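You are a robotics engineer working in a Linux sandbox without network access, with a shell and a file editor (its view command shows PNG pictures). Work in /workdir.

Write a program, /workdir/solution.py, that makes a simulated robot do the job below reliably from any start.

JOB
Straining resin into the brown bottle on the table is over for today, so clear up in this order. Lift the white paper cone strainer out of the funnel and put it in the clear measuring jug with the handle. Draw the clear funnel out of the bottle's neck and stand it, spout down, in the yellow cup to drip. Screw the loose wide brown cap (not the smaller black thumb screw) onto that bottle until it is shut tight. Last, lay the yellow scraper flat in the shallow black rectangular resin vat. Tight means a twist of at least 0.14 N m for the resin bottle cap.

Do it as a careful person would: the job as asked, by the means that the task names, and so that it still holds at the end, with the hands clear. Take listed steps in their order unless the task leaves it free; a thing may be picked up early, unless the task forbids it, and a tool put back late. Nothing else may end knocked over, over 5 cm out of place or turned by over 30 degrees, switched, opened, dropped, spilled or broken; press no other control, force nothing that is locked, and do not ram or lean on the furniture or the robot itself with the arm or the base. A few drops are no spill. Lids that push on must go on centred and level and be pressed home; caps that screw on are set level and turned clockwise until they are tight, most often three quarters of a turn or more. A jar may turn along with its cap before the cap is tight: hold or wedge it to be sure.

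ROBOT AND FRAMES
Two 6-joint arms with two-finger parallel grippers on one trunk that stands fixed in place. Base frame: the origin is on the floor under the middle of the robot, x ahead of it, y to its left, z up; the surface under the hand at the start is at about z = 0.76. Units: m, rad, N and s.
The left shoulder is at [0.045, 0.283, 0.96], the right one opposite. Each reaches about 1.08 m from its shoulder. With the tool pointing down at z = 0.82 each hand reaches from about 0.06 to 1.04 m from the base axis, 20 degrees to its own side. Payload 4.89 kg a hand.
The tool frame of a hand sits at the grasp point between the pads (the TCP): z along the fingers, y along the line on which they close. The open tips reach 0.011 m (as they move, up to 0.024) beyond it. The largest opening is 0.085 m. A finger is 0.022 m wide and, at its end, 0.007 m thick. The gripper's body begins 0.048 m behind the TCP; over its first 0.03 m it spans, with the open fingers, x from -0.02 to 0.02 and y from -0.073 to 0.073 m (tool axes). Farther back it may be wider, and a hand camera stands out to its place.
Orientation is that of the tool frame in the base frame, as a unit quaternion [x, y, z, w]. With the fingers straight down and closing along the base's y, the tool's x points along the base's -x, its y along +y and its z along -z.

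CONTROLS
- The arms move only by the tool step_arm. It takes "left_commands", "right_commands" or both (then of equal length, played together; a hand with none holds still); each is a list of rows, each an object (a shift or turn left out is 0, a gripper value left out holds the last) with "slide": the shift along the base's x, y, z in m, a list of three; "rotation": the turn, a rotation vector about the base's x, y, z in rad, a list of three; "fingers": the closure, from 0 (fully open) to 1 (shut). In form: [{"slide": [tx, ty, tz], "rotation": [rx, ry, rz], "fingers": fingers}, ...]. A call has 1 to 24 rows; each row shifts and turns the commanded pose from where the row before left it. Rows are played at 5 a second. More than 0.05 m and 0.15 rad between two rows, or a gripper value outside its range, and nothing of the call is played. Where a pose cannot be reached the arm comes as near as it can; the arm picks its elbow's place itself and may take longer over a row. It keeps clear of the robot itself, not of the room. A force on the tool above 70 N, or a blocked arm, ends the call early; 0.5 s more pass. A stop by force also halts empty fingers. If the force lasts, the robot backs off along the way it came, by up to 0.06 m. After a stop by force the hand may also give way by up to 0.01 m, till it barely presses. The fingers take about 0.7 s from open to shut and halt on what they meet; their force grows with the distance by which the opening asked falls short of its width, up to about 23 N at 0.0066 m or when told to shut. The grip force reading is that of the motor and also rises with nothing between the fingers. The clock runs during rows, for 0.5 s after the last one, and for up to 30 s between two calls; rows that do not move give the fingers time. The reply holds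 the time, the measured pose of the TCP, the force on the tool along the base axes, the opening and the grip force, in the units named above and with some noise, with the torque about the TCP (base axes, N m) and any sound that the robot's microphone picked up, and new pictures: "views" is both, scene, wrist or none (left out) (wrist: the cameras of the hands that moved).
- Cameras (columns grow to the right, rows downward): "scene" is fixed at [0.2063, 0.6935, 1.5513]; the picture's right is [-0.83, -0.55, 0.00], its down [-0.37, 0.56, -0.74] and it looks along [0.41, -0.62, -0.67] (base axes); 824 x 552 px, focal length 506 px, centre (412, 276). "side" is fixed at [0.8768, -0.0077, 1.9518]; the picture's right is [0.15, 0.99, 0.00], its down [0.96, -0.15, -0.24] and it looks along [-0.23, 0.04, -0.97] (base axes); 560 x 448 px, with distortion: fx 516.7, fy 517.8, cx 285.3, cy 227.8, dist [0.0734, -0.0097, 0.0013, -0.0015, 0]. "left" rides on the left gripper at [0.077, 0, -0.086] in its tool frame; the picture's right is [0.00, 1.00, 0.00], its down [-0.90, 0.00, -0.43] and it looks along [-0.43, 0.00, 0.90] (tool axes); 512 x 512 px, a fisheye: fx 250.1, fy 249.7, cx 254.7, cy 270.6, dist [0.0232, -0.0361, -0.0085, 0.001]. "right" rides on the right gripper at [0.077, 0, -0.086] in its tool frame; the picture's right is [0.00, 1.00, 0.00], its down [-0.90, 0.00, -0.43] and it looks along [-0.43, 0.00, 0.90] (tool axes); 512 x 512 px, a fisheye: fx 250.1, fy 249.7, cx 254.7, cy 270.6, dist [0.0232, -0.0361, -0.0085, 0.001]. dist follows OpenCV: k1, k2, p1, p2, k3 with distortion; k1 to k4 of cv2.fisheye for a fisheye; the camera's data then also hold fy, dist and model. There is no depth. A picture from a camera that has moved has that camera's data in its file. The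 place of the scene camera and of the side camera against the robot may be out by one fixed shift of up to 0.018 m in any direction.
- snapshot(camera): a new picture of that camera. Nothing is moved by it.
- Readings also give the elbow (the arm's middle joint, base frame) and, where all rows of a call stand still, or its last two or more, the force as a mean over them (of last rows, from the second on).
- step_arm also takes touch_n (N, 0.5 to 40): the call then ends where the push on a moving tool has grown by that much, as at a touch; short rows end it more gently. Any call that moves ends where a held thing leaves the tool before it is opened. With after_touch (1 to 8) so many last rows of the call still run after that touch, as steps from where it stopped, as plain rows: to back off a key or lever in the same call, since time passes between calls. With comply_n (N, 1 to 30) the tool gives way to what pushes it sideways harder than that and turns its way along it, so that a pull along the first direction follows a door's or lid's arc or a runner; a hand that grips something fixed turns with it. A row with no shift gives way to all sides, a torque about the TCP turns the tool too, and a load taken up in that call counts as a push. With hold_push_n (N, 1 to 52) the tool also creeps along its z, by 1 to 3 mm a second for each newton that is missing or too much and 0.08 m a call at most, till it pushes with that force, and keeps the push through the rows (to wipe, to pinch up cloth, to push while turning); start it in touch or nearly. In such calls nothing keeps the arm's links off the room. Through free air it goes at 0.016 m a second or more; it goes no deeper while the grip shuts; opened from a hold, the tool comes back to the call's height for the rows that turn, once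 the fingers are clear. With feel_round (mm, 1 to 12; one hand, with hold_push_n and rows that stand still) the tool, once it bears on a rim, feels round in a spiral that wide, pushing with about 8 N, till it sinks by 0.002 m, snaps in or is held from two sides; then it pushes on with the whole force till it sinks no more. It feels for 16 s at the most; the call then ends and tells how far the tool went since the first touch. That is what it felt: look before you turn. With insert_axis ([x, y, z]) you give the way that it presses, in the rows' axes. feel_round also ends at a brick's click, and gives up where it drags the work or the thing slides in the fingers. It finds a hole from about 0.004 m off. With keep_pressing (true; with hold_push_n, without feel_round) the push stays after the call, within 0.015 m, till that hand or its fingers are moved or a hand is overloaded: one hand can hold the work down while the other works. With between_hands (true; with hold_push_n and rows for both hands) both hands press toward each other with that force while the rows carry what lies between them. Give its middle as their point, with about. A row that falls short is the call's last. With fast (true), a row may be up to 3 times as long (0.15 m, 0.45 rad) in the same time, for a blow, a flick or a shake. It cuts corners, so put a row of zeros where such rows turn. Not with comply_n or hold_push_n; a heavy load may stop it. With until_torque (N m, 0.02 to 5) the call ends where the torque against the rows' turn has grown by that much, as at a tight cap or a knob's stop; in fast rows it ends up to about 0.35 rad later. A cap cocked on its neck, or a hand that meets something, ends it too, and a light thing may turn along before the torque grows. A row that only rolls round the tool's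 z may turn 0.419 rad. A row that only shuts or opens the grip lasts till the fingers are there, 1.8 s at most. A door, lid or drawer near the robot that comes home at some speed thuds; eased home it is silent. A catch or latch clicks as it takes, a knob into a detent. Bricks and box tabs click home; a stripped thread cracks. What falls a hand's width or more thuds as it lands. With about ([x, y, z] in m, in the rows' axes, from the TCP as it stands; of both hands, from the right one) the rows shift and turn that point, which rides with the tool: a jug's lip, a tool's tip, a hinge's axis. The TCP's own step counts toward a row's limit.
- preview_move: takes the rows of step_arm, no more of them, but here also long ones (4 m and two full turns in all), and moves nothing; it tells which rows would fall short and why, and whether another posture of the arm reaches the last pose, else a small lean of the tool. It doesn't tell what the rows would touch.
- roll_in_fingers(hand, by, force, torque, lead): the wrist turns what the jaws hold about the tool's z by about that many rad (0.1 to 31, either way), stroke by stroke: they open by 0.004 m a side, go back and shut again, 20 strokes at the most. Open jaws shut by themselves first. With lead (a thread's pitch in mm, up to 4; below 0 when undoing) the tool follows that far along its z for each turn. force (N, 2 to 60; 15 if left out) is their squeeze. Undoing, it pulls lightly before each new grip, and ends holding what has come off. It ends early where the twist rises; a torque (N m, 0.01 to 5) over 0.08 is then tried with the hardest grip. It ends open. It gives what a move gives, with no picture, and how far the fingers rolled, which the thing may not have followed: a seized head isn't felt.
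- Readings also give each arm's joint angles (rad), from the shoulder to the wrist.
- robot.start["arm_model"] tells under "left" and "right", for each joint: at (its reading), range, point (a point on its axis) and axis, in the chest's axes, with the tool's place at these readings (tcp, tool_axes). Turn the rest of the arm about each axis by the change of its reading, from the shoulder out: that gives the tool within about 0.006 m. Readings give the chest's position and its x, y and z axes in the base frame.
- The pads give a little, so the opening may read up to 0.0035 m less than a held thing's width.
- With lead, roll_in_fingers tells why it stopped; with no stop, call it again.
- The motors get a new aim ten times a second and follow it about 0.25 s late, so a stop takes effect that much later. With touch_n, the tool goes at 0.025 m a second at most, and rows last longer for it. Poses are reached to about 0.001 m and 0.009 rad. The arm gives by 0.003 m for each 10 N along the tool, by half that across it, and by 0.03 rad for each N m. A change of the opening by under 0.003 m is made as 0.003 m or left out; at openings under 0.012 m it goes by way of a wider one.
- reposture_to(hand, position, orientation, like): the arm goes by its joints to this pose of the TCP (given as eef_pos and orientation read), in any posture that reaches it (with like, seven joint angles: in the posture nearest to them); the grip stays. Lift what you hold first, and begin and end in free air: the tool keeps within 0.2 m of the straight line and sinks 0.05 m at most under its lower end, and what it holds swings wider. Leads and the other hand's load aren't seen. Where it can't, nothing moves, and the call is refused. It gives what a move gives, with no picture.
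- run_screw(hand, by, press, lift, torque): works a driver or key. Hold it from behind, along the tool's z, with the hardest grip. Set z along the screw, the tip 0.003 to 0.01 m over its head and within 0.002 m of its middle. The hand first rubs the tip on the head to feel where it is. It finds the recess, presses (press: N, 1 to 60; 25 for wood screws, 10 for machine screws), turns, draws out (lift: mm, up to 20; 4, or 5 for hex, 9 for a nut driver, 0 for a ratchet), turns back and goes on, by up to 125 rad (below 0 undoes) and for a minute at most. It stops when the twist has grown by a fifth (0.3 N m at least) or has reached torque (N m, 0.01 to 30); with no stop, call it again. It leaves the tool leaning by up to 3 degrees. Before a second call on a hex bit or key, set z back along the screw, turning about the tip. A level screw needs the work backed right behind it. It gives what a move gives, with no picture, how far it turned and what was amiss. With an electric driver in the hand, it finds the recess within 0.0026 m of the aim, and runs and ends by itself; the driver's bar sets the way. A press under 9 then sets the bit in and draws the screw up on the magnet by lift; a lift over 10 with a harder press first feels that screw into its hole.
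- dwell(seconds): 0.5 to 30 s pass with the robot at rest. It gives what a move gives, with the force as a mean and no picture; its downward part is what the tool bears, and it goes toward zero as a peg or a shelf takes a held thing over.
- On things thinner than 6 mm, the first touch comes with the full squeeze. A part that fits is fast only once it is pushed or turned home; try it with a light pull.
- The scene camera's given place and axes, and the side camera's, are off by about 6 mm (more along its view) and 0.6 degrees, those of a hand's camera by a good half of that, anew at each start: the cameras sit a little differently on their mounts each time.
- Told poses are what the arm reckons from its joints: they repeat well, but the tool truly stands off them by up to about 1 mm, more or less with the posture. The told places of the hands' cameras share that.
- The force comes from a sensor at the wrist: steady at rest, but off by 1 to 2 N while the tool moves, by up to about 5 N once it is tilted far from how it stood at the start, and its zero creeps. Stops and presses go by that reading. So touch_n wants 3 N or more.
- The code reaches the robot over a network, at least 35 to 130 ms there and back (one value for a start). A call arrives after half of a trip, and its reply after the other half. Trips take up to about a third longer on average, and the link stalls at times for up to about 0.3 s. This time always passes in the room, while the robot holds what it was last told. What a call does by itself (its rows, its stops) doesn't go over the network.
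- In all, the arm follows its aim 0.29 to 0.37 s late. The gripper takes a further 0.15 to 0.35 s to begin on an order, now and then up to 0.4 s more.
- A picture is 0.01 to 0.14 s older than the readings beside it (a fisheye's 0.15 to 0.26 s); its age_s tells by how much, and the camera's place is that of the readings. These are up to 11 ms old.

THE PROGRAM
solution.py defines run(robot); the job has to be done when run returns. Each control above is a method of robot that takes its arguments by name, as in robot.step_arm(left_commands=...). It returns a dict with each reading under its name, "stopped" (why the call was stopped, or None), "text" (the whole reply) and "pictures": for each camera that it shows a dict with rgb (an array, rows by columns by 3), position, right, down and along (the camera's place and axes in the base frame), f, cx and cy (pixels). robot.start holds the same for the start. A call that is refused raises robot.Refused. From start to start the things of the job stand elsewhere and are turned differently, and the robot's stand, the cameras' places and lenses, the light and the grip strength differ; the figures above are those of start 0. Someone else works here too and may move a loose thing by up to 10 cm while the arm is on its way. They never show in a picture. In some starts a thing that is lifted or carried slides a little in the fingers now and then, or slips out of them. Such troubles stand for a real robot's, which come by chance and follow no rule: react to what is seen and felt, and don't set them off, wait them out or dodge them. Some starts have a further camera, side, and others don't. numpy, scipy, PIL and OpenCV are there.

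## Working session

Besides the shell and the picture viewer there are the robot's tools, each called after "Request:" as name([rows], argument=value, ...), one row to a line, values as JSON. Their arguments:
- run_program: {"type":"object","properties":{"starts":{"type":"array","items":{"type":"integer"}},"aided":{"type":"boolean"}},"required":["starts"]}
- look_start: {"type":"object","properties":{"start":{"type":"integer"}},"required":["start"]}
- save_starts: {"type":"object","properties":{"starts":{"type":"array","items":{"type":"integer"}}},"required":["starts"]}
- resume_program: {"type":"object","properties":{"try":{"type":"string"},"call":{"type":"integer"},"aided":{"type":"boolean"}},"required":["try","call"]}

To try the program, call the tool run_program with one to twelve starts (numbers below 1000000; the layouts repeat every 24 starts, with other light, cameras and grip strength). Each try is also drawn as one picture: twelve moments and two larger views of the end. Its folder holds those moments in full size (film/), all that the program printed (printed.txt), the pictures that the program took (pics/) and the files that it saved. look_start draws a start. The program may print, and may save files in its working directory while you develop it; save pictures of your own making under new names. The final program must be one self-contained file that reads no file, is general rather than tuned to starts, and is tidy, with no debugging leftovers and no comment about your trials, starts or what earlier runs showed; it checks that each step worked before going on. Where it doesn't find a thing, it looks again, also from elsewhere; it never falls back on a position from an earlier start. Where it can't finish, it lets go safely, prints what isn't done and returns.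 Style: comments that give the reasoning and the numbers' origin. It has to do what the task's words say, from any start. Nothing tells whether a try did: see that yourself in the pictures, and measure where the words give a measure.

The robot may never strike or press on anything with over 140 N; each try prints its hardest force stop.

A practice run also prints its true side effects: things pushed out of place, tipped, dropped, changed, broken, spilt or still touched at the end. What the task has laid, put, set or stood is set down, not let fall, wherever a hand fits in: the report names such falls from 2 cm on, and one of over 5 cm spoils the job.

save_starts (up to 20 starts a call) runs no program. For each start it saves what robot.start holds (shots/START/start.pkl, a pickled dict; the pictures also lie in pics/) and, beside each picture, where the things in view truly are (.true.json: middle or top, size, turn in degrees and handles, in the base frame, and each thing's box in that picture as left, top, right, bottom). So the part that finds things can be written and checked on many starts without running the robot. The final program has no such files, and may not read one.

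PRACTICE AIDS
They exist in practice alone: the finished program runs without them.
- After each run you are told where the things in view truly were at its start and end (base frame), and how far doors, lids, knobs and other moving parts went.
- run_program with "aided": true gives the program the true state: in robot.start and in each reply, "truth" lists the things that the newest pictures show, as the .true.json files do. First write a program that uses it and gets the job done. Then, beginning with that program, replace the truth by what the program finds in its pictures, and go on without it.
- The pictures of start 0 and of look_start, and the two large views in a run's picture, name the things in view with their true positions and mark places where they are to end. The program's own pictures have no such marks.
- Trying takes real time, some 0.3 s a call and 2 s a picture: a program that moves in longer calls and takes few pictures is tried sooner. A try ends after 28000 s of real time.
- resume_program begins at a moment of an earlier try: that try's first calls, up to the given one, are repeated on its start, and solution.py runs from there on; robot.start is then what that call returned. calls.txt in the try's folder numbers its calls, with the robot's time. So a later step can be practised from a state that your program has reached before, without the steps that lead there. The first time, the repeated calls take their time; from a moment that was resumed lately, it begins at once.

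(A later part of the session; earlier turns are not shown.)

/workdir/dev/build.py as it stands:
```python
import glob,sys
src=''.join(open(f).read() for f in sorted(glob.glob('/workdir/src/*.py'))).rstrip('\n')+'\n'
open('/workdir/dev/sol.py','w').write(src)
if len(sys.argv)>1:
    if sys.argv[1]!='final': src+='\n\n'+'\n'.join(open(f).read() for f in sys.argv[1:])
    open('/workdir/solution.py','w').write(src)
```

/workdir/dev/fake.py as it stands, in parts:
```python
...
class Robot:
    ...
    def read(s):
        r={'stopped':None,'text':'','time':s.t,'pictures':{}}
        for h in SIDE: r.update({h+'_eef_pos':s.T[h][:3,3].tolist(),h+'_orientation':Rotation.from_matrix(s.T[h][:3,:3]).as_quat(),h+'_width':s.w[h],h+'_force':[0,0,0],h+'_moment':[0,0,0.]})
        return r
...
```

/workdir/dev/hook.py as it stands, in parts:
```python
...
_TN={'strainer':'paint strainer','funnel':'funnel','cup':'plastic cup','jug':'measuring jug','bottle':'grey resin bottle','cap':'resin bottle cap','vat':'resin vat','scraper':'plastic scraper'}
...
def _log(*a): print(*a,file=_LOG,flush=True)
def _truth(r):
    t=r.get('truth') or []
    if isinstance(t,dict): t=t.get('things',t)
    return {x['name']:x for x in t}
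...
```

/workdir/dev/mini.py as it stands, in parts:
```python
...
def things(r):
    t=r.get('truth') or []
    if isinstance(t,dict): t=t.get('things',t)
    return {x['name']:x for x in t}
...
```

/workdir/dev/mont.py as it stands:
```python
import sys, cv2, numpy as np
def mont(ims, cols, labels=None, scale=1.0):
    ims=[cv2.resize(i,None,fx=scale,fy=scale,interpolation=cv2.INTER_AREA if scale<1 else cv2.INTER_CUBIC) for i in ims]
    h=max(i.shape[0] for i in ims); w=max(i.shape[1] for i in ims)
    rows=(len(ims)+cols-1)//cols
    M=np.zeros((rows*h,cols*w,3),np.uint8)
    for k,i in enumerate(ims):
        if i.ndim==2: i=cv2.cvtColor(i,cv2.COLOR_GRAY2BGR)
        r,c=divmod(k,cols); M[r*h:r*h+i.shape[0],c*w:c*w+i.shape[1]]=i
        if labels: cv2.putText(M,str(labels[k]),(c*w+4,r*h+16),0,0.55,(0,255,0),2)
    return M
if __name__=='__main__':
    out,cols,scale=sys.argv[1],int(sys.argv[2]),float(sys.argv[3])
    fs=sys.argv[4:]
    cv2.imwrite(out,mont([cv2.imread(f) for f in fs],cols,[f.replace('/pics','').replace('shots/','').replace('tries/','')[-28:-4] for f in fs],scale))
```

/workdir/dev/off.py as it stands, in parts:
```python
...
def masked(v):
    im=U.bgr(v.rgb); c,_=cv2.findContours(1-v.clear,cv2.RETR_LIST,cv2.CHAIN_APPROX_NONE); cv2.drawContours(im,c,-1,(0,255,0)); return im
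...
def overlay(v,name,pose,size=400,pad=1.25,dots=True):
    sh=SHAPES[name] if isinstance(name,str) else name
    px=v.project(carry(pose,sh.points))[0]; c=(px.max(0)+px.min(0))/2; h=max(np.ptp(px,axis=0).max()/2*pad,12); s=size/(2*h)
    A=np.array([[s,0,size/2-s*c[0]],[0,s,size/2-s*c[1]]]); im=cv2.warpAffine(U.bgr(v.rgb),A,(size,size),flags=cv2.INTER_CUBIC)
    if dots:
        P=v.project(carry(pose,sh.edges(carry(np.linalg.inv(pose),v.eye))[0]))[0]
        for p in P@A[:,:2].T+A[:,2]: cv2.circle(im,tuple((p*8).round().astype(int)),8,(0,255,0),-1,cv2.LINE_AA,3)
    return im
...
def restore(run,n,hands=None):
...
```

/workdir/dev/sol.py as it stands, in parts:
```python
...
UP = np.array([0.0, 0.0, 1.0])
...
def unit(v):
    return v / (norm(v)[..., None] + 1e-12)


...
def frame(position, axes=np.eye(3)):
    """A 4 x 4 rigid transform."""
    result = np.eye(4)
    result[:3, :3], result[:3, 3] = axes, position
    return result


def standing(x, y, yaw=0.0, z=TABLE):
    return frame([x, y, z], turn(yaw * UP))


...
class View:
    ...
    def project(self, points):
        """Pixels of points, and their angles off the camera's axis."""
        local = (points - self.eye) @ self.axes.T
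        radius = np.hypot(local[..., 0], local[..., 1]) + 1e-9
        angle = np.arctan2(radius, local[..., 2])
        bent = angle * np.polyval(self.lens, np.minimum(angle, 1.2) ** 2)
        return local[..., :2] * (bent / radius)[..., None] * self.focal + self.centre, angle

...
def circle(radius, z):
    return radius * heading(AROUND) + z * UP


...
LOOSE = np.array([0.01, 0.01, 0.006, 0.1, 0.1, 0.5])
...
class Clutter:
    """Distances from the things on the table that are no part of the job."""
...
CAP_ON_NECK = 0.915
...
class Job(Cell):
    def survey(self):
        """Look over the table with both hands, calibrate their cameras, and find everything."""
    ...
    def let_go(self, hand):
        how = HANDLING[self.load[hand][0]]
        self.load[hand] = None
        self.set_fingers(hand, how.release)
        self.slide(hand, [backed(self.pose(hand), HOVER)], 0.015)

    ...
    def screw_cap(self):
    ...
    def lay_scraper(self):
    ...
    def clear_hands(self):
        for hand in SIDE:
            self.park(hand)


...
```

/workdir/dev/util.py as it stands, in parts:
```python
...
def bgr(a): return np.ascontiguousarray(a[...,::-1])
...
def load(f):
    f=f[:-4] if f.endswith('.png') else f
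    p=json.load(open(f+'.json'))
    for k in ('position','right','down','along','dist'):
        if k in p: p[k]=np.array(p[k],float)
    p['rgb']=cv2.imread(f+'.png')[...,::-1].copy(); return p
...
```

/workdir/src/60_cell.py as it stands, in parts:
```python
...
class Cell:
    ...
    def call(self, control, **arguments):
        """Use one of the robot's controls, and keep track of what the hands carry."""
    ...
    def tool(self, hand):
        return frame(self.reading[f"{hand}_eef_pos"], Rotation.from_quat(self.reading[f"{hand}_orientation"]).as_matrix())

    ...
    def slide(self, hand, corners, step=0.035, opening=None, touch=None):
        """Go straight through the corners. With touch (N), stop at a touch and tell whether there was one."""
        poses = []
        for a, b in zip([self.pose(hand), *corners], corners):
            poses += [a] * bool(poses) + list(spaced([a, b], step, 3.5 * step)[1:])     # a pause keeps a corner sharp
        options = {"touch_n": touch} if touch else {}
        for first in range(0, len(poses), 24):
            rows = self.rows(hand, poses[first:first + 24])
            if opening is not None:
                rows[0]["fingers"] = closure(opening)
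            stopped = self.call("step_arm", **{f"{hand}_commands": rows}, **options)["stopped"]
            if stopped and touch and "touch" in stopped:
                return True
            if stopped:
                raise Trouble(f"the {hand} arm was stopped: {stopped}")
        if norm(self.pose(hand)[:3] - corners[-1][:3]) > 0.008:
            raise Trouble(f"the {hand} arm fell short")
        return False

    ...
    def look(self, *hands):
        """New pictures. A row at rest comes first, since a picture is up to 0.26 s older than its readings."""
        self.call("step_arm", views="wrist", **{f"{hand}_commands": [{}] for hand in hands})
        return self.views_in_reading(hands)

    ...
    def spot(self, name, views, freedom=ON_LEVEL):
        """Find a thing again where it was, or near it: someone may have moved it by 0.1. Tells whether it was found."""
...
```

View /workdir/start0/pics/000_scene.png

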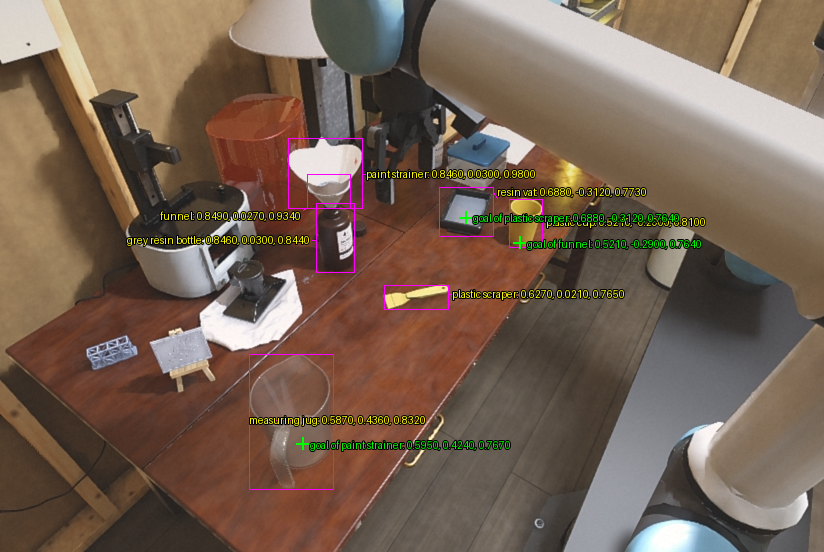

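```bash
cd /workdir; python dev/build.py dev/hook.py; python -c "import ast;ast.parse(open('solution.py').read())"
```

```text
(no output)
```

Request:
run_program(starts=[0], aided=true)

```text
start 0: the program ran to its end; ended at 130 s after 52 calls; force stops 0; side effects: resin bottle/cap is still touched; picture: runs/015_start0/film.png
truly, at the start (base frame, m): paint strainer middle [0.846, 0.03, 0.98], turned -44.0 degrees; measuring jug middle [0.587, 0.436, 0.832], turned 121.0 degrees; funnel middle [0.849, 0.027, 0.934], turned -44.0 degrees; plastic beaker top [0.521, -0.29, 0.764], turned -41.0 degrees; grey resin bottle middle [0.846, 0.03, 0.844], turned -86.0 degrees; plastic scraper middle [0.627, 0.021, 0.765], turned -131.0 degrees; vat top [0.688, -0.312, 0.764], turned 106.0 degrees; plastic cup middle [0.521, -0.29, 0.81], turned -41.0 degrees; resin vat middle [0.688, -0.312, 0.773], turned 106.0 degrees; spray trigger middle [0.871, -0.466, 0.924], turned to -0.0 degrees (shut 0.0, open 26.0)
truly, at the end (base frame, m): paint strainer middle [0.594, 0.424, 0.889], turned -39.0 degrees; measuring jug middle [0.587, 0.436, 0.832], turned 121.0 degrees; funnel middle [0.524, -0.289, 0.835], turned -39.0 degrees; grey resin bottle middle [0.846, 0.03, 0.844], turned -86.0 degrees; plastic scraper middle [0.627, 0.021, 0.765], turned -131.0 degrees; vat top [0.688, -0.312, 0.764], turned 106.0 degrees; resin bottle cap middle [0.849, 0.032, 0.939], turned -90.0 degrees; plate thumb screw middle [0.941, -0.011, 0.768], turned -90.0 degrees; printer power switch middle [1.025, 0.121, 0.783], slid to -0.0 (shut 0.0, open 0.009); build plate middle [0.919, 0.226, 0.804], turned -75.0 degrees; right vat clamp middle [1.104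, 0.114, 0.917], turned to 0.0 degrees (shut 0.0, open 90.0); printer print button middle [1.012, 0.165, 0.782], slid to -0.0 (shut 0.0, open 0.002); printer clean button middle [1.007, 0.19, 0.782], slid to -0.0 (shut 0.0, open 0.002); printer home button middle [1.002, 0.216, 0.782], slid to -0.0 (shut 0.0, open 0.002); crumpled paper towel middle [0.892, 0.259, 0.765], its own corners [[0.886, 0.328, 0.764], [0.833, 0.251, 0.76], [0.913, 0.115, 0.766], [0.936, 0.267, 0.76]], 82% lying open; printer hood middle [1.137, -0.055, 0.891], turned -67.0 degrees
truly, parts that move: spray trigger turns from 0 (shut) to 26 (open) degrees: -0 at the start, -0 to -0 on the way, -0 at the end; easel back leg turns from 0 (shut) to 34 (open) degrees: -0 at the start, -0 to -0 on the way, -0 at the end; printer carriage slides from -88 (shut) to 55 (open) mm: -0 at the start, -0 to -0 on the way, -0 at the end; right vat clamp turns from 0 (shut) to 90 (open) degrees: 0 at the start, 0 to 0 on the way, 0 at the end; left vat clamp turns from 0 (shut) to 90 (open) degrees: 0 at the start, 0 to 0 on the way, 0 at the end; printer clean button slides from 0 (shut) to 2 (open) mm: -0 at the start, -0 to -0 on the way, -0 at the end; printer print button slides from 0 (shut) to 2 (open) mm: -0 at the start, -0 to -0 on the way, -0 at the end; printer home button slides from 0 (shut) to 2 (open) mm: -0 at the start, -0 to -0 on the way, -0 at the end
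Not done: the left arm was stopped: stopped in row 8 (left hand): the force on the tool changed by as much as was asked; the commanded pose now lies on the row's line, as far along as the tool got
```

```bash
cd /workdir; cat runs/015_start0/log.txt | cut -c1-330; tail -12 runs/015_start0/calls.txt | cut -c1-250; ls runs/015_start0 runs/015_start0/pics
```

```text
#5 t15 survey () -> None lamp [1.032, -0.193] lamp stand [1.202, -0.193] strainer [0.846, 0.03] bottle [0.846, 0.03] funnel [0.846, 0.03] cup [0.522, -0.289] jug [0.595, 0.425] vat [0.688, -0.311] scraper [0.628, 0.022] cap [0.879, -0.088] cpu 11.7
#5 t15 plan_pick (strainer .) -> (0.163 left .)  
#8 t35 spot (strainer [0.05, 0.05, 0.0, 0.0, 0.0, 1.0]) -> True strainer [0.847, 0.03, 0.917] tilt 0 yaw 136 | err [1, 0, 0] tilt 0 yaw -44.0 [(0.8, 0.97), (0.51, 0.95)] 
#9 t39 watch (right [0.847, 0.03, 0.96]) -> None  
#12 t44 grasp (left strainer [0.839, 0.105, 1.028, -0.112, 0.13, -0.582]) -> None w 0.0020 
#15 t53 funnel_seated () -> True [0.887, 0.981] 0.00 
#17 t56 check_load (left) -> 0.470 strainer [0.847, 0.033, 0.998] tilt 1 yaw 137 | err [1, 1, 0] tilt 1 yaw -45.0 w 0.0020 
#21 t68 check_load (left) -> 0.634 strainer [0.595, 0.426, 0.93] tilt 0 yaw 144 | err [1, 1, 1] tilt 1 yaw -38.0 w 0.0020 
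#21 t68 spot (jug) -> True jug [0.594, 0.425, 0.76] tilt 0 yaw 0 | err [0, 1, 0] tilt 0 yaw 121.0 [(0.61, 0.84), (0.2, 0.63)] 
#22 t69 bring (left) -> [0.579, 0.497, 0.944, 0.018, 0.112, -0.581]  
#25 t77 let_go (left) -> None  
#26 t78 spot (strainer [0.01, 0.01, 0.006, 0.1, 0.1, 0.5]) -> True strainer [0.594, 0.425, 0.826] tilt 2 yaw 140 | err [1, -1, 0] tilt 2 yaw -39.0 [(0.76, 0.96), (0.51, 0.94)] 
#26 t78 move_strainer () -> None  
#26 t78 plan_pick (funnel .) -> (0.012 left .)  
#28 t83 spot (funnel [0.01, 0.01, 0.006, 0.1, 0.1, 0.5]) -> True funnel [0.846, 0.029, 0.894] tilt 3 yaw 0 | err [0, 0, 3] tilt 4 yaw -43.0 [(0.58, 0.91), (0.54, 0.91)] 
#31 t89 grasp (left funnel [0.845, 0.078, 0.983, -0.001, 0.006, -0.559]) -> None w 0.0031 
#33 t92 check_load (left) -> 0.712 funnel [0.844, 0.03, 0.954] tilt 3 yaw -1 | err [-1, 0, 2] tilt 1 yaw -41.0 w 0.0031 
#36 t100 check_load (left) -> 0.506 funnel [0.522, -0.289, 0.882] tilt 0 yaw -0 | err [-1, 0, 2] tilt 3 yaw -40.0 w 0.0031 
#36 t100 spot (cup) -> True cup [0.52, -0.288, 0.76] tilt 0 yaw 0 | err [-1, 2, 0] tilt 0 yaw -41.0 [(0.93, 0.87)] 
#37 t101 bring (left) -> [0.517, -0.244, 0.89, 0.009, 0.039, -0.531]  
#40 t108 let_go (left) -> None  
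#41 t109 spot (funnel [0.01, 0.01, 0.006, 0.1, 0.1, 0.5]) -> True funnel [0.518, -0.282, 0.797] tilt 2 yaw -0 | err [-2, 3, 5] tilt 4 yaw -39.0 [(0.8, 0.95), (0.69, 0.95)] 
#41 t109 move_funnel () -> None  
#41 t109 plan_pick (cap .) -> (2.817 left .)  
#43 t113 spot (cap [0.05, 0.05, 0.0, 0.0, 0.0, 1.0]) -> True cap [0.881, -0.089, 0.76] tilt 0 yaw 0 | err [2, 0, 0] tilt 0 yaw -90.0 [(0.76, 0.88), (0.21, 0.73)] 
#46 t119 grasp (left cap [0.874, -0.091, 0.787, 0.314, 0.45, 0.0]) -> None w 0.0429 
#48 t121 check_load (left) -> 0.805 cap [0.88, -0.09, 0.801] tilt 0 yaw -0 | err [0, 0, 1] tilt 0 yaw -90.0 w 0.0429 
#50 t127 check_load (left) -> 0.854 cap [0.846, 0.029, 0.953] tilt 1 yaw -0 | err [-1, -1, 2] tilt 0 yaw -90.0 w 0.0429 
#50 t127 spot (bottle) -> True bottle [0.848, 0.031, 0.76] tilt 0 yaw 0 | err [2, 1, 0] tilt 0 yaw -86.0 [(0.68, 0.7), (0.26, 0.56)] 
#51 t128 bring (left) -> [0.844, 0.031, 0.939, 0.312, 0.463, 0.006]  
#52 step_arm STOP stopped in row 8 (left hand): the force on the tool changed by as much as was asked; the commanded pose now lies on the row's line, as far along as the tool got ["stopped in row 8 (left hand): the force on the tool changed by as much as was asked; the commanded pose now lies on the row's line, as far along as t
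#52 set_cap () RAISED Trouble("the left arm was stopped: stopped in row 8 (left hand): the force on the tool changed by as much as was asked; the commanded pose now lies on the row's line, as far along as the tool got")
41 108.7 s step_arm
42 111.7 s step_arm
43 112.6 s step_arm
44 113.6 s step_arm
45 116.7 s step_arm
46 119.0 s step_arm
47 120.5 s step_arm
48 121.4 s step_arm
49 126.4 s step_arm
50 127.3 s step_arm
51 128.3 s step_arm
52 130.4 s step_arm
runs/015_start0:
calls.txt
film
film.png
log.txt
pics
printed.txt
solution.py
state.pkl
survey.pkl

runs/015_start0/pics:
000_left.json
000_left.png
000_right.json
000_right.png
000_scene.json
000_scene.png
000_side.json
000_side.png
001_left.json
001_left.png
001_right.json
001_right.png
002_left.json
002_left.png
002_right.json
002_right.png
004_left.json
004_left.png
004_right.json
004_right.png
005_left.json
005_left.png
005_right.json
005_right.png
006_left.json
006_left.png
006_right.json
006_right.png
011_left.json
011_left.png
021_right.json
021_right.png
023_left.json
023_left.png
023_right.json
023_right.png
029_left.json
029_left.png
035_left.json
035_left.png
038_left.json
038_left.png
044_left.json
044_left.png
048_left.json
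048_left.png
054_left.json
054_left.png
057_left.json
057_left.png
063_left.json
063_left.png
066_left.json
066_left.png
```

View /workdir/runs/015_start0/film.png

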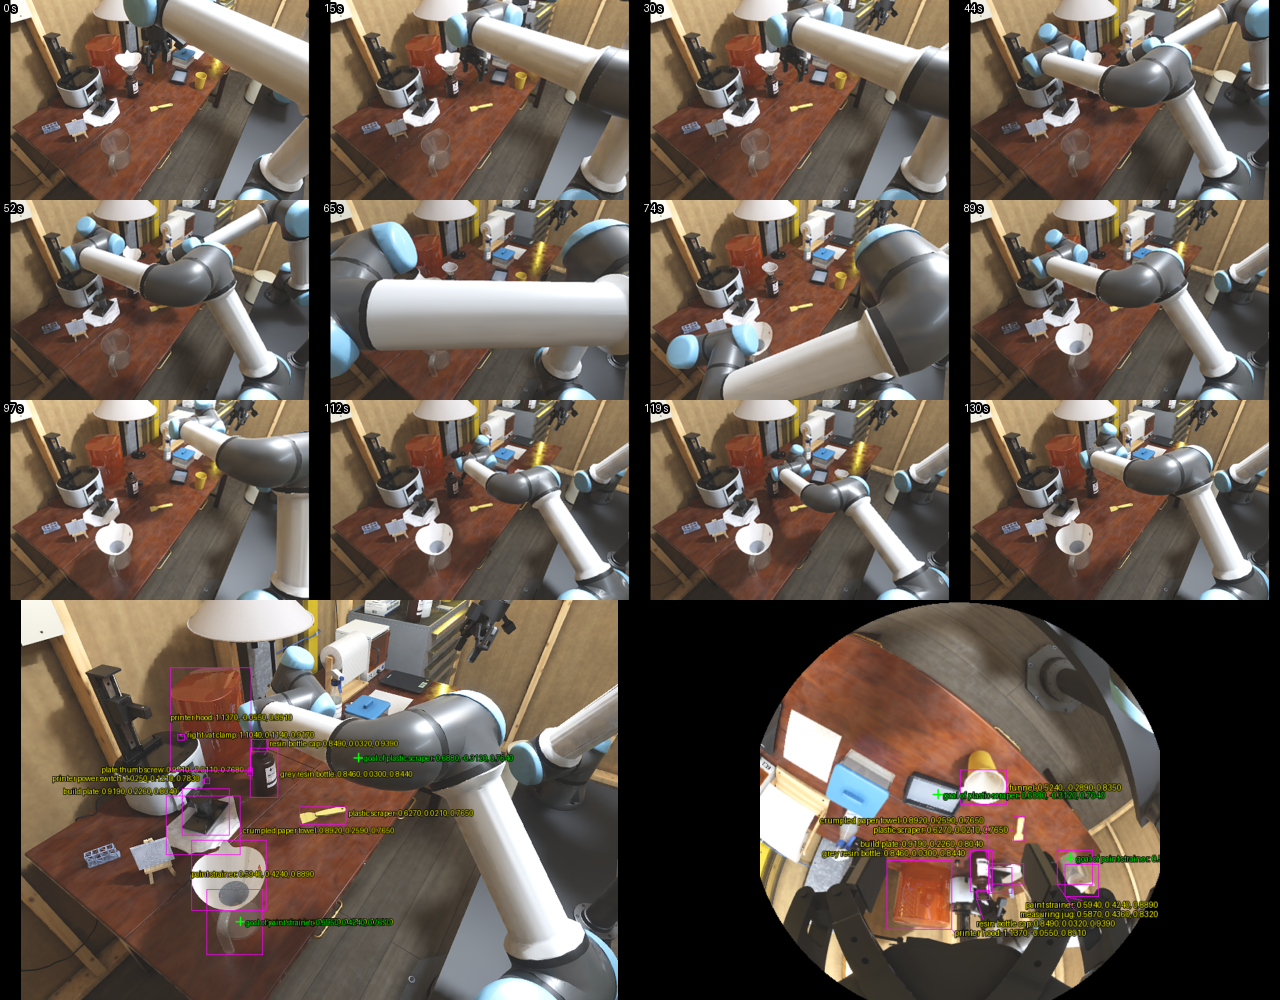

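```bash
cd /workdir; cat > /tmp/t.py <<'E'
exec(open('/workdir/dev/off.py').read())
j,V=restore('015_start0',50); v=V[0]
T={x['name']:x for x in j.reading['truth']} if isinstance(j.reading['truth'],list) else j.reading['truth']
print(T['grey resin bottle'],T['resin bottle cap'])
print(j.mount)
b=standing(*T['grey resin bottle']['centre'][:2]); c=frame(np.array(T['resin bottle cap']['centre'])-0.011*UP)
ims=[masked(v),overlay(v,'bottle',b,512,1.3),overlay(v,'cap',c,512,2.2)]
cv2.imwrite('out/m1.png',np.hstack(ims))
E
python /tmp/t.py
```

```text
{'name': 'grey resin bottle', 'centre': [0.846, 0.03, 0.844], 'size': [0.075, 0.075, 0.168], 'yaw': -86.0, 'tilt': 0, 'foot_top_z': [0.76, 0.928]} {'name': 'resin bottle cap', 'centre': [0.847, 0.03, 0.962], 'size': [0.043, 0.043, 0.022], 'yaw': -90.0, 'tilt': 0, 'foot_top_z': [0.951, 0.973]}
{'left': array([ 0.00070543, -0.00013749, -0.00155753, -0.00529283,  0.00280363,
       -0.00553999]), 'right': array([ 0.00306973,  0.00091553,  0.00538448,  0.00014324,  0.01030277,
       -0.00306568])}
```

View /workdir/out/m1.png

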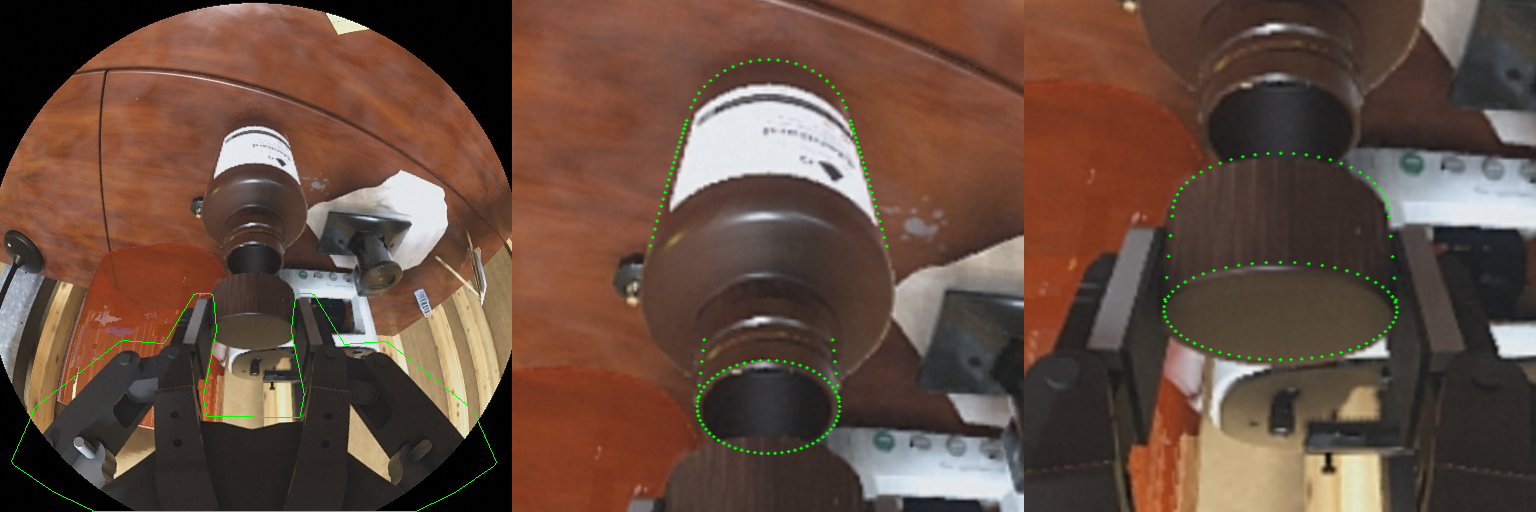

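```bash
cd /workdir; cat > dev/res.py <<'E'
def resumed(robot,run,call):
    "a Job with the state that the given run had at its last picture before call"
    S=_pickle.load(open(f'/workdir/runs/{run}/state.pkl','rb')); st=S[max(k for k in S if k<=call)]
    j=Job(robot); j.things,j.load=st['things'],st['load']; _N[0]=call
    import os
    sv=f'/workdir/runs/{run}/survey.pkl'
    sv=_pickle.load(open(sv,'rb')); _pickle.dump(sv,open('survey.pkl','wb')); j.mount=sv[3]; j.clutter=Clutter.__new__(Clutter); j.clutter.field,j.clutter.origin=sv[1],sv[2]
    for h,l in j.load.items():
        if l: j.things[l[0]]=j.tool(h)@l[1]
    return j
def tr(j,*names):
    T=_truth(j.reading)
    for n in names:
        t=T.get(_TN[n]); _log('   truth',n,t and (t['centre'],t['tilt'],t['yaw']))
def short(j,h):
    r=j.reading; _log('  ',np.round(r[h+'_eef_pos'],4).tolist(),'F',r[h+'_force'],'M',r[h+'_moment'],'w',r[h+'_width'],[l for l in r['text'].split('\n') if not l.startswith(('left','right','chest','time'))])
E
cat > /tmp/x.py <<'E'
def run(robot):
    j=resumed(robot,'015_start0',52); h='left'; short(j,h)
    j.call('step_arm',left_commands=[{}]*2,hold_push_n=6,feel_round=4,insert_axis=[0,0,-1],views='wrist'); short(j,h); tr(j,'cap','bottle')
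    j.let_go(h); j.things['cap'][2,3]=CAP_ON_NECK; j.spot('cap',j.look(h),LOOSE); tr(j,'cap','bottle')
    j.screw_cap(); tr(j,'cap','bottle')
    j.lay_scraper(); j.clear_hands()
E
sed -i 's/if stopped and touch and "touch" in stopped:/if stopped and touch and "as was asked" in stopped:/' src/60_cell.py
python dev/build.py dev/hook.py dev/res.py /tmp/x.py
```

```text
(no output)
```

Request:
resume_program(try="015_start0", call=52, aided=true)

```text
start 0: the program crashed; ended at 270 s after 31 calls; force stops 0; side effects: scraper is still touched; picture: runs/016_start0/film.png
truly, at the start (base frame, m): paint strainer middle [0.846, 0.03, 0.98], turned -44.0 degrees; measuring jug middle [0.587, 0.436, 0.832], turned 121.0 degrees; funnel middle [0.849, 0.027, 0.934], turned -44.0 degrees; plastic beaker top [0.521, -0.29, 0.764], turned -41.0 degrees; grey resin bottle middle [0.846, 0.03, 0.844], turned -86.0 degrees; plastic scraper middle [0.627, 0.021, 0.765], turned -131.0 degrees; vat top [0.688, -0.312, 0.764], turned 106.0 degrees; plastic cup middle [0.521, -0.29, 0.81], turned -41.0 degrees; resin vat middle [0.688, -0.312, 0.773], turned 106.0 degrees; spray trigger middle [0.871, -0.466, 0.924], turned to -0.0 degrees (shut 0.0, open 26.0)
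truly, at the end (base frame, m): paint strainer middle [0.594, 0.424, 0.889], turned -39.0 degrees; measuring jug middle [0.587, 0.436, 0.832], turned 121.0 degrees; funnel middle [0.524, -0.289, 0.835], turned -39.0 degrees; plastic beaker top [0.521, -0.29, 0.764], turned -41.0 degrees; grey resin bottle middle [0.847, 0.029, 0.844], turned -88.0 degrees; plastic scraper middle [0.688, -0.313, 0.812], turned 107.0 degrees; vat top [0.688, -0.312, 0.764], turned 106.0 degrees; resin vat middle [0.688, -0.312, 0.773], turned 106.0 degrees; plastic cup middle [0.521, -0.29, 0.81], turned -41.0 degrees; wash tub lid middle [0.765, -0.512, 0.852], turned -90.0 degrees; alcohol wash tub middle [0.765, -0.512, 0.802], turned -90.0 degrees; spray trigger middle [0.871, -0.466, 0.924], turned to -0.0 degrees (shut 0.0, open 26.0); alcohol spray bottle middle [0.895, -0.48, 0.865], turned -30.0 degrees; white printed pawn middle [0.88, -0.59, 0.778], turned -73.0 degrees; resin bottle cap middle [0.852, 0.026, 0.93], turned 180.0 degrees; plate thumb screw middle [0.941, -0.011, 0.768], turned -90.0 degrees
truly, parts that move: spray trigger turns from 0 (shut) to 26 (open) degrees: -0 at the start, -0 to -0 on the way, -0 at the end; easel back leg turns from 0 (shut) to 34 (open) degrees: -0 at the start, -0 to -0 on the way, -0 at the end; printer carriage slides from -88 (shut) to 55 (open) mm: -0 at the start, -0 to -0 on the way, -0 at the end; right vat clamp turns from 0 (shut) to 90 (open) degrees: 0 at the start, 0 to 0 on the way, 0 at the end; left vat clamp turns from 0 (shut) to 90 (open) degrees: 0 at the start, 0 to 0 on the way, 0 at the end; printer up button slides from 0 (shut) to 2 (open) mm: -0 at the start, -0 to -0 on the way, -0 at the end; printer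 power switch slides from 0 (shut) to 9 (open) mm: -0 at the start, -0 to -0 on the way, -0 at the end; left table drawer slides from 0 (shut) to 330 (open) mm: 0 at the start, 0 to 0 on the way, 0 at the end
time: 229.4
left_eef_pos: [0.7967, -0.0365, 0.8502]
left_orientation: [-0.116, 0.838, 0.073, 0.528]
left_force: [-1.6, 0.7, 3.3]
left_mean force: [-2.57, 0.81, 3.47]
left_moment: [0.0, -0.05, -0.17]
left_width: 0.071
left_finger_force: 22.3
left_joint angles: [0.593, 1.119, 0.0, 1.215, 3.267, 2.33, 0.471]
left_elbow: [0.373, 0.201, 1.146]
right_eef_pos: [0.8002, -0.0359, 0.9451]
right_orientation:
Traceback (most recent call last):
  File "solution.py", line 1410, in run
    j.lay_scraper(); j.clear_hands()
    ~~~~~~~~~~~~~^^
  File "solution.py", line 1355, in g
    try: r=f(self,*a,**k)
           ~^^^^^^^^^^^^^
  File "solution.py", line 1307, in lay_scraper
    self.slide(hand, [self.bring(hand)], 0.005, touch=3)
                      ~~~~~~~~~~^^^^^^
  File "solution.py", line 1355, in g
    try: r=f(self,*a,**k)
           ~^^^^^^^^^^^^^
  File "solution.py", line 1142, in bring
    raise Trouble(f"the {how.into} is not where it was")
<run_path>.Trouble: the vat is not where it was
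```

```bash
cd /workdir; cat $(ls -d runs/* | tail -1)/log.txt | cut -c1-420
```

```text
   [0.8435, 0.031, 0.9551] F [-1.0, 1.2, -0.2] M [-0.15, -0.17, -0.12] w 0.0429 ["stopped in row 8 (left hand): the force on the tool changed by as much as was asked; the commanded pose now lies on the row's line, as far along as the tool got"]
   [0.8454, 0.0326, 0.9556] F [-4.7, -0.5, 6.6] M [-0.2, -0.28, -0.12] w 0.0429 ['the left tool went since the first touch: [0.0014, 0.002, 0.0005]']
   truth cap ([0.85, 0.034, 0.94], 1, -91.0)
   truth bottle ([0.848, 0.03, 0.845], 1, -86.0)
#55 t151 let_go (left) -> None  
#56 t152 spot (cap [0.01, 0.01, 0.006, 0.1, 0.1, 0.5]) -> True cap [0.808, 0.025, 0.913] tilt 2 yaw -1 | err [-45, -11, -6] tilt 32 yaw -84.0 [(0.39, 0.65), (0.53, 0.41)] 
   truth cap ([0.852, 0.036, 0.93], 32, -84.0)
   truth bottle ([0.847, 0.03, 0.844], 0, -86.0)
#56 t152 plan_hold (left) -> (3.049 left [0.842, 0.027, 0.85, 0.279, 1.121, 0.0] [-0.047, -0.065, 0.0])  
#56 t152 plan_hold (right) -> (3.156 right [0.842, 0.03, 0.85, -0.279, 1.121, 0.0] [-0.012, 0.038, 0.0])  
#58 t157 spot (bottle) -> True bottle [0.848, 0.03, 0.76] tilt 0 yaw -0 | err [1, 0, 0] tilt 0 yaw -86.0 [(0.69, 0.42), (0.32, 0.56)] 
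#64 t171 spot (cap) -> False cap [0.801, -0.035, 0.915] tilt 0 yaw 0 | err [-4, -5, -4] tilt 31 yaw -89.0 [(0.38, 0.65), (0.35, 0.65)] 
#68 t232 spot (cap [0.01, 0.01, 0.006, 0.1, 0.1, 0.5]) -> True cap [0.796, -0.03, 0.927] tilt 2 yaw 0 | err [-10, 10, 8] tilt 31 yaw -180.0 [(0.5, 0.64), (0.39, 0.67)] 
#72 t242 screw_cap () -> None  cpu 1.4
   truth cap ([0.852, 0.026, 0.93], 26, 180.0)
   truth bottle ([0.847, 0.029, 0.844], 0, -88.0)
#72 t242 plan_pick (scraper .) -> (0.256 right .)  
#75 t252 spot (scraper [0.05, 0.05, 0.0, 0.0, 0.0, 1.0]) -> True scraper [0.626, 0.021, 0.76] tilt 0 yaw -131 | err [-1, 0, 0] tilt 0 yaw -131.0 [(0.96, 0.62)] 
#78 t258 grasp (right scraper [0.616, 0.01, 0.786, 0.863, 0.0, -0.0]) -> None w 0.0226 
#80 t261 check_load (right) -> 0.819 scraper [0.624, 0.022, 0.812] tilt 1 yaw -131 | err [-1, 0, 2] tilt 0 yaw -131.0 w 0.0226 
#83 t270 check_load (right) -> 0.818 scraper [0.688, -0.312, 0.807] tilt 0 yaw 107 | err [0, 1, 0] tilt 1 yaw 107.0 w 0.0222 
#83 t270 spot (vat) -> False vat [0.688, -0.311, 0.76] tilt 0 yaw 106 | err [0, 1, 0] tilt 0 yaw 106.0 [(0.63, 0.22), (0.28, 0.39)] 
#83 bring (right) RAISED Trouble('the vat is not where it was')
#83 lay_scraper () RAISED Trouble('the vat is not where it was')
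```

```bash
cd /workdir; cat > /tmp/t.py <<'E'
exec(open('/workdir/dev/off.py').read())
fs=sorted(glob.glob('runs/016_start0/pics/*.png')); print([os.path.basename(f) for f in fs])
fs=[f for f in fs if 'left' in f or 'right' in f][-9:]
ims=[cv2.resize(cv2.imread(f),(440,440)) for f in fs]
while len(ims)%3: ims.append(ims[0]*0)
cv2.imwrite('out/m1.png',np.vstack([np.hstack(ims[i:i+3]) for i in range(0,len(ims),3)]))
print([os.path.basename(f) for f in fs])
E
python /tmp/t.py
```

```text
['070_left.png', '074_left.png', '077_left.png', '077_right.png', '084_right.png', '089_right.png', '097_right.png', '103_right.png', '106_right.png']
['070_left.png', '074_left.png', '077_left.png', '077_right.png', '084_right.png', '089_right.png', '097_right.png', '103_right.png', '106_right.png']
```

View /workdir/out/m1.png

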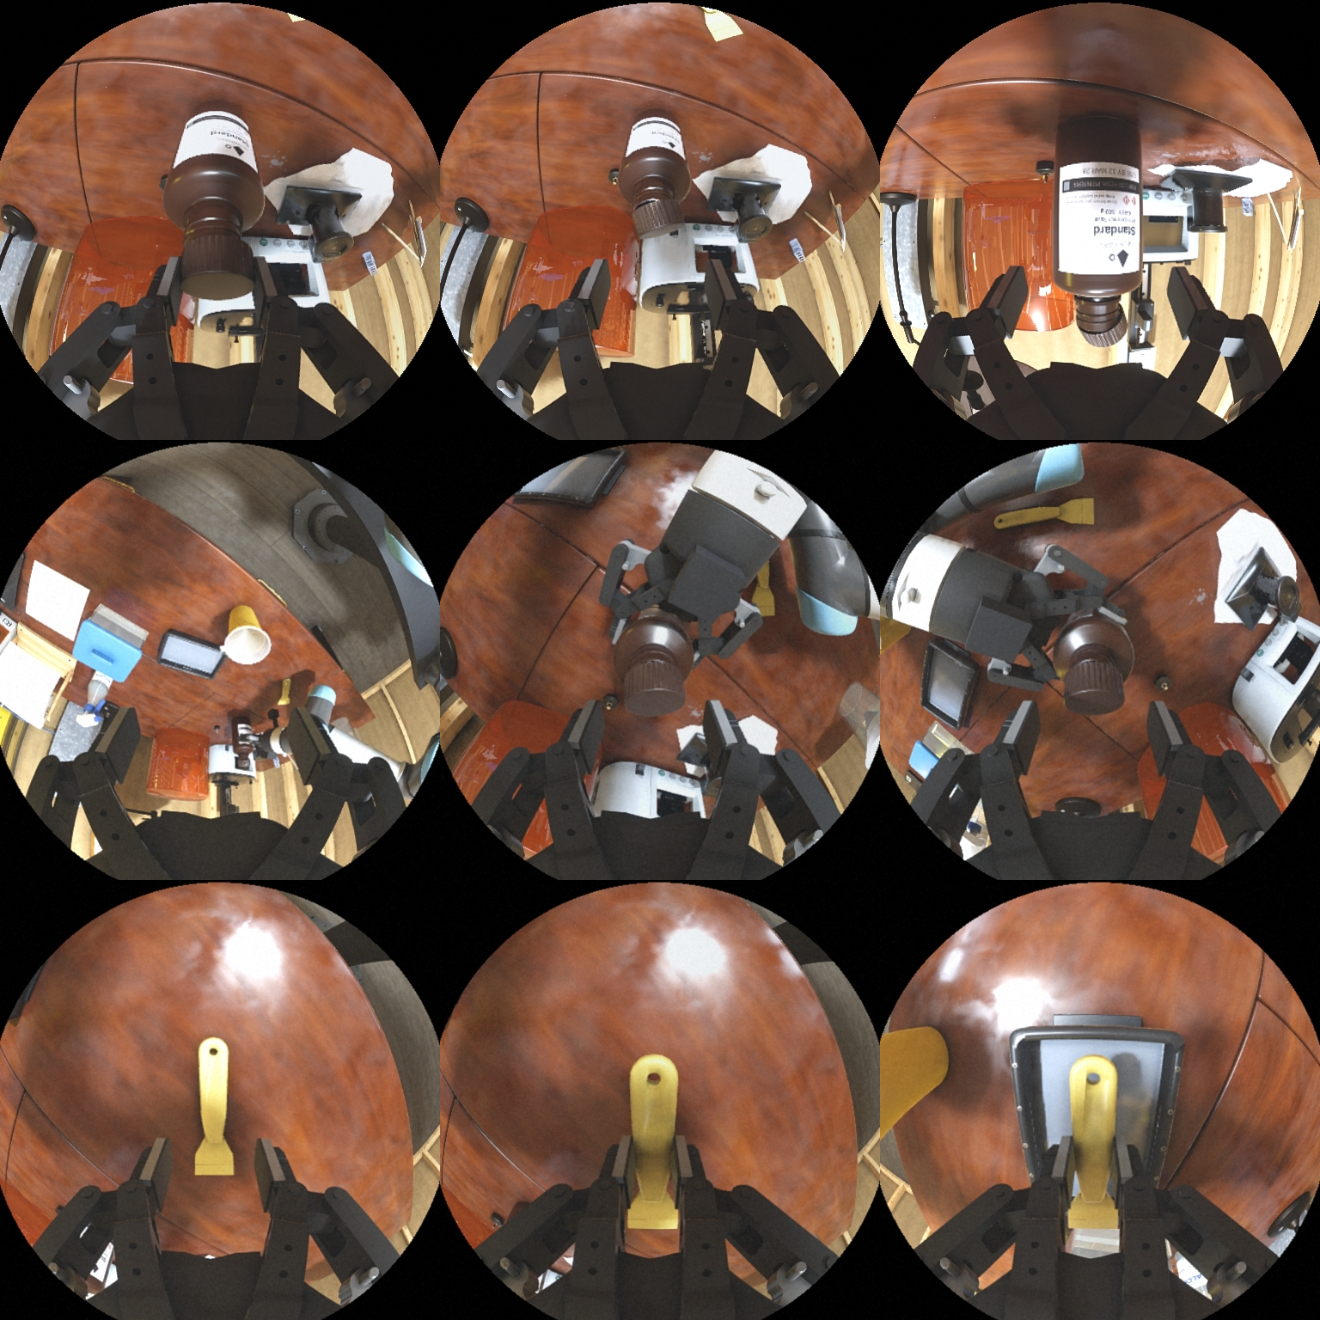

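```bash
cd /workdir; cat > /tmp/t.py <<'E'
exec(open('/workdir/dev/off.py').read())
def elev(v,c,zr,w=0.045,s=0.0002):
    a=unit(np.cross(c-v.eye,UP)); u,z=np.meshgrid(np.arange(-w,w,s),np.arange(zr[1],zr[0],-s))
    P=np.r_[c[:2],0]+u[...,None]*a+z[...,None]*UP
    im=cv2.remap(U.bgr(v.rgb),v.project(P)[0].astype(np.float32),None,cv2.INTER_CUBIC)
    im=(255*(im/255)**0.7).astype(np.uint8)
    for r in np.arange(-0.04,0.041,0.01): cv2.line(im,(int((r+w)/s),0),(int((r+w)/s),12),(0,255,0))
    for zz in np.arange(np.ceil(zr[0]*100)/100,zr[1],0.01): y=int((zr[1]-zz)/s); cv2.line(im,(0,y),(12,y),(0,255,0)); cv2.putText(im,f'{zz:.2f}',(14,y+4),0,0.4,(0,255,0))
    return im
def top(v,c,z,w=0.045,s=0.0002):
    a=unit(np.cross(c-v.eye,UP)); b=np.cross(UP,a); u,t=np.meshgrid(np.arange(-w,w,s),np.arange(0.05,-0.05,-s))
    P=np.r_[c[:2],z]+u[...,None]*a+t[...,None]*b
    im=cv2.remap(U.bgr(v.rgb),v.project(P)[0].astype(np.float32),None,cv2.INTER_CUBIC); im=(255*(im/255)**0.7).astype(np.uint8)
    for r in (0.015,0.0175,0.02):
        for k in range(0,360,15): cv2.circle(im,(int((w+r*np.cos(np.radians(k)))/s),int((0.05+r*np.sin(np.radians(k)))/s)),1,(0,255,0),-1)
    return im
c=np.array([0.846,0.03,0.92])
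A=restore('015_start0',50)[1][0]; B=restore('015_start0',33)[1][0]; C=restore('016_start0',58)[1][0]; D=restore('015_start0',48)[1][0]; E=restore('015_start0',43)[1][0]
cv2.imwrite('out/m1.png',np.vstack([np.hstack([elev(A,c,(0.87,0.97)),top(A,c,0.928),top(B,c,0.928)]),np.hstack([elev(C,c+[0.001,0,0],(0.87,0.97)),elev(D,c,(0.87,0.97)),top(E,np.array([0.879,-0.089,0.78]),0.782)])]))
E
python /tmp/t.py
```

```text
(no output)
```

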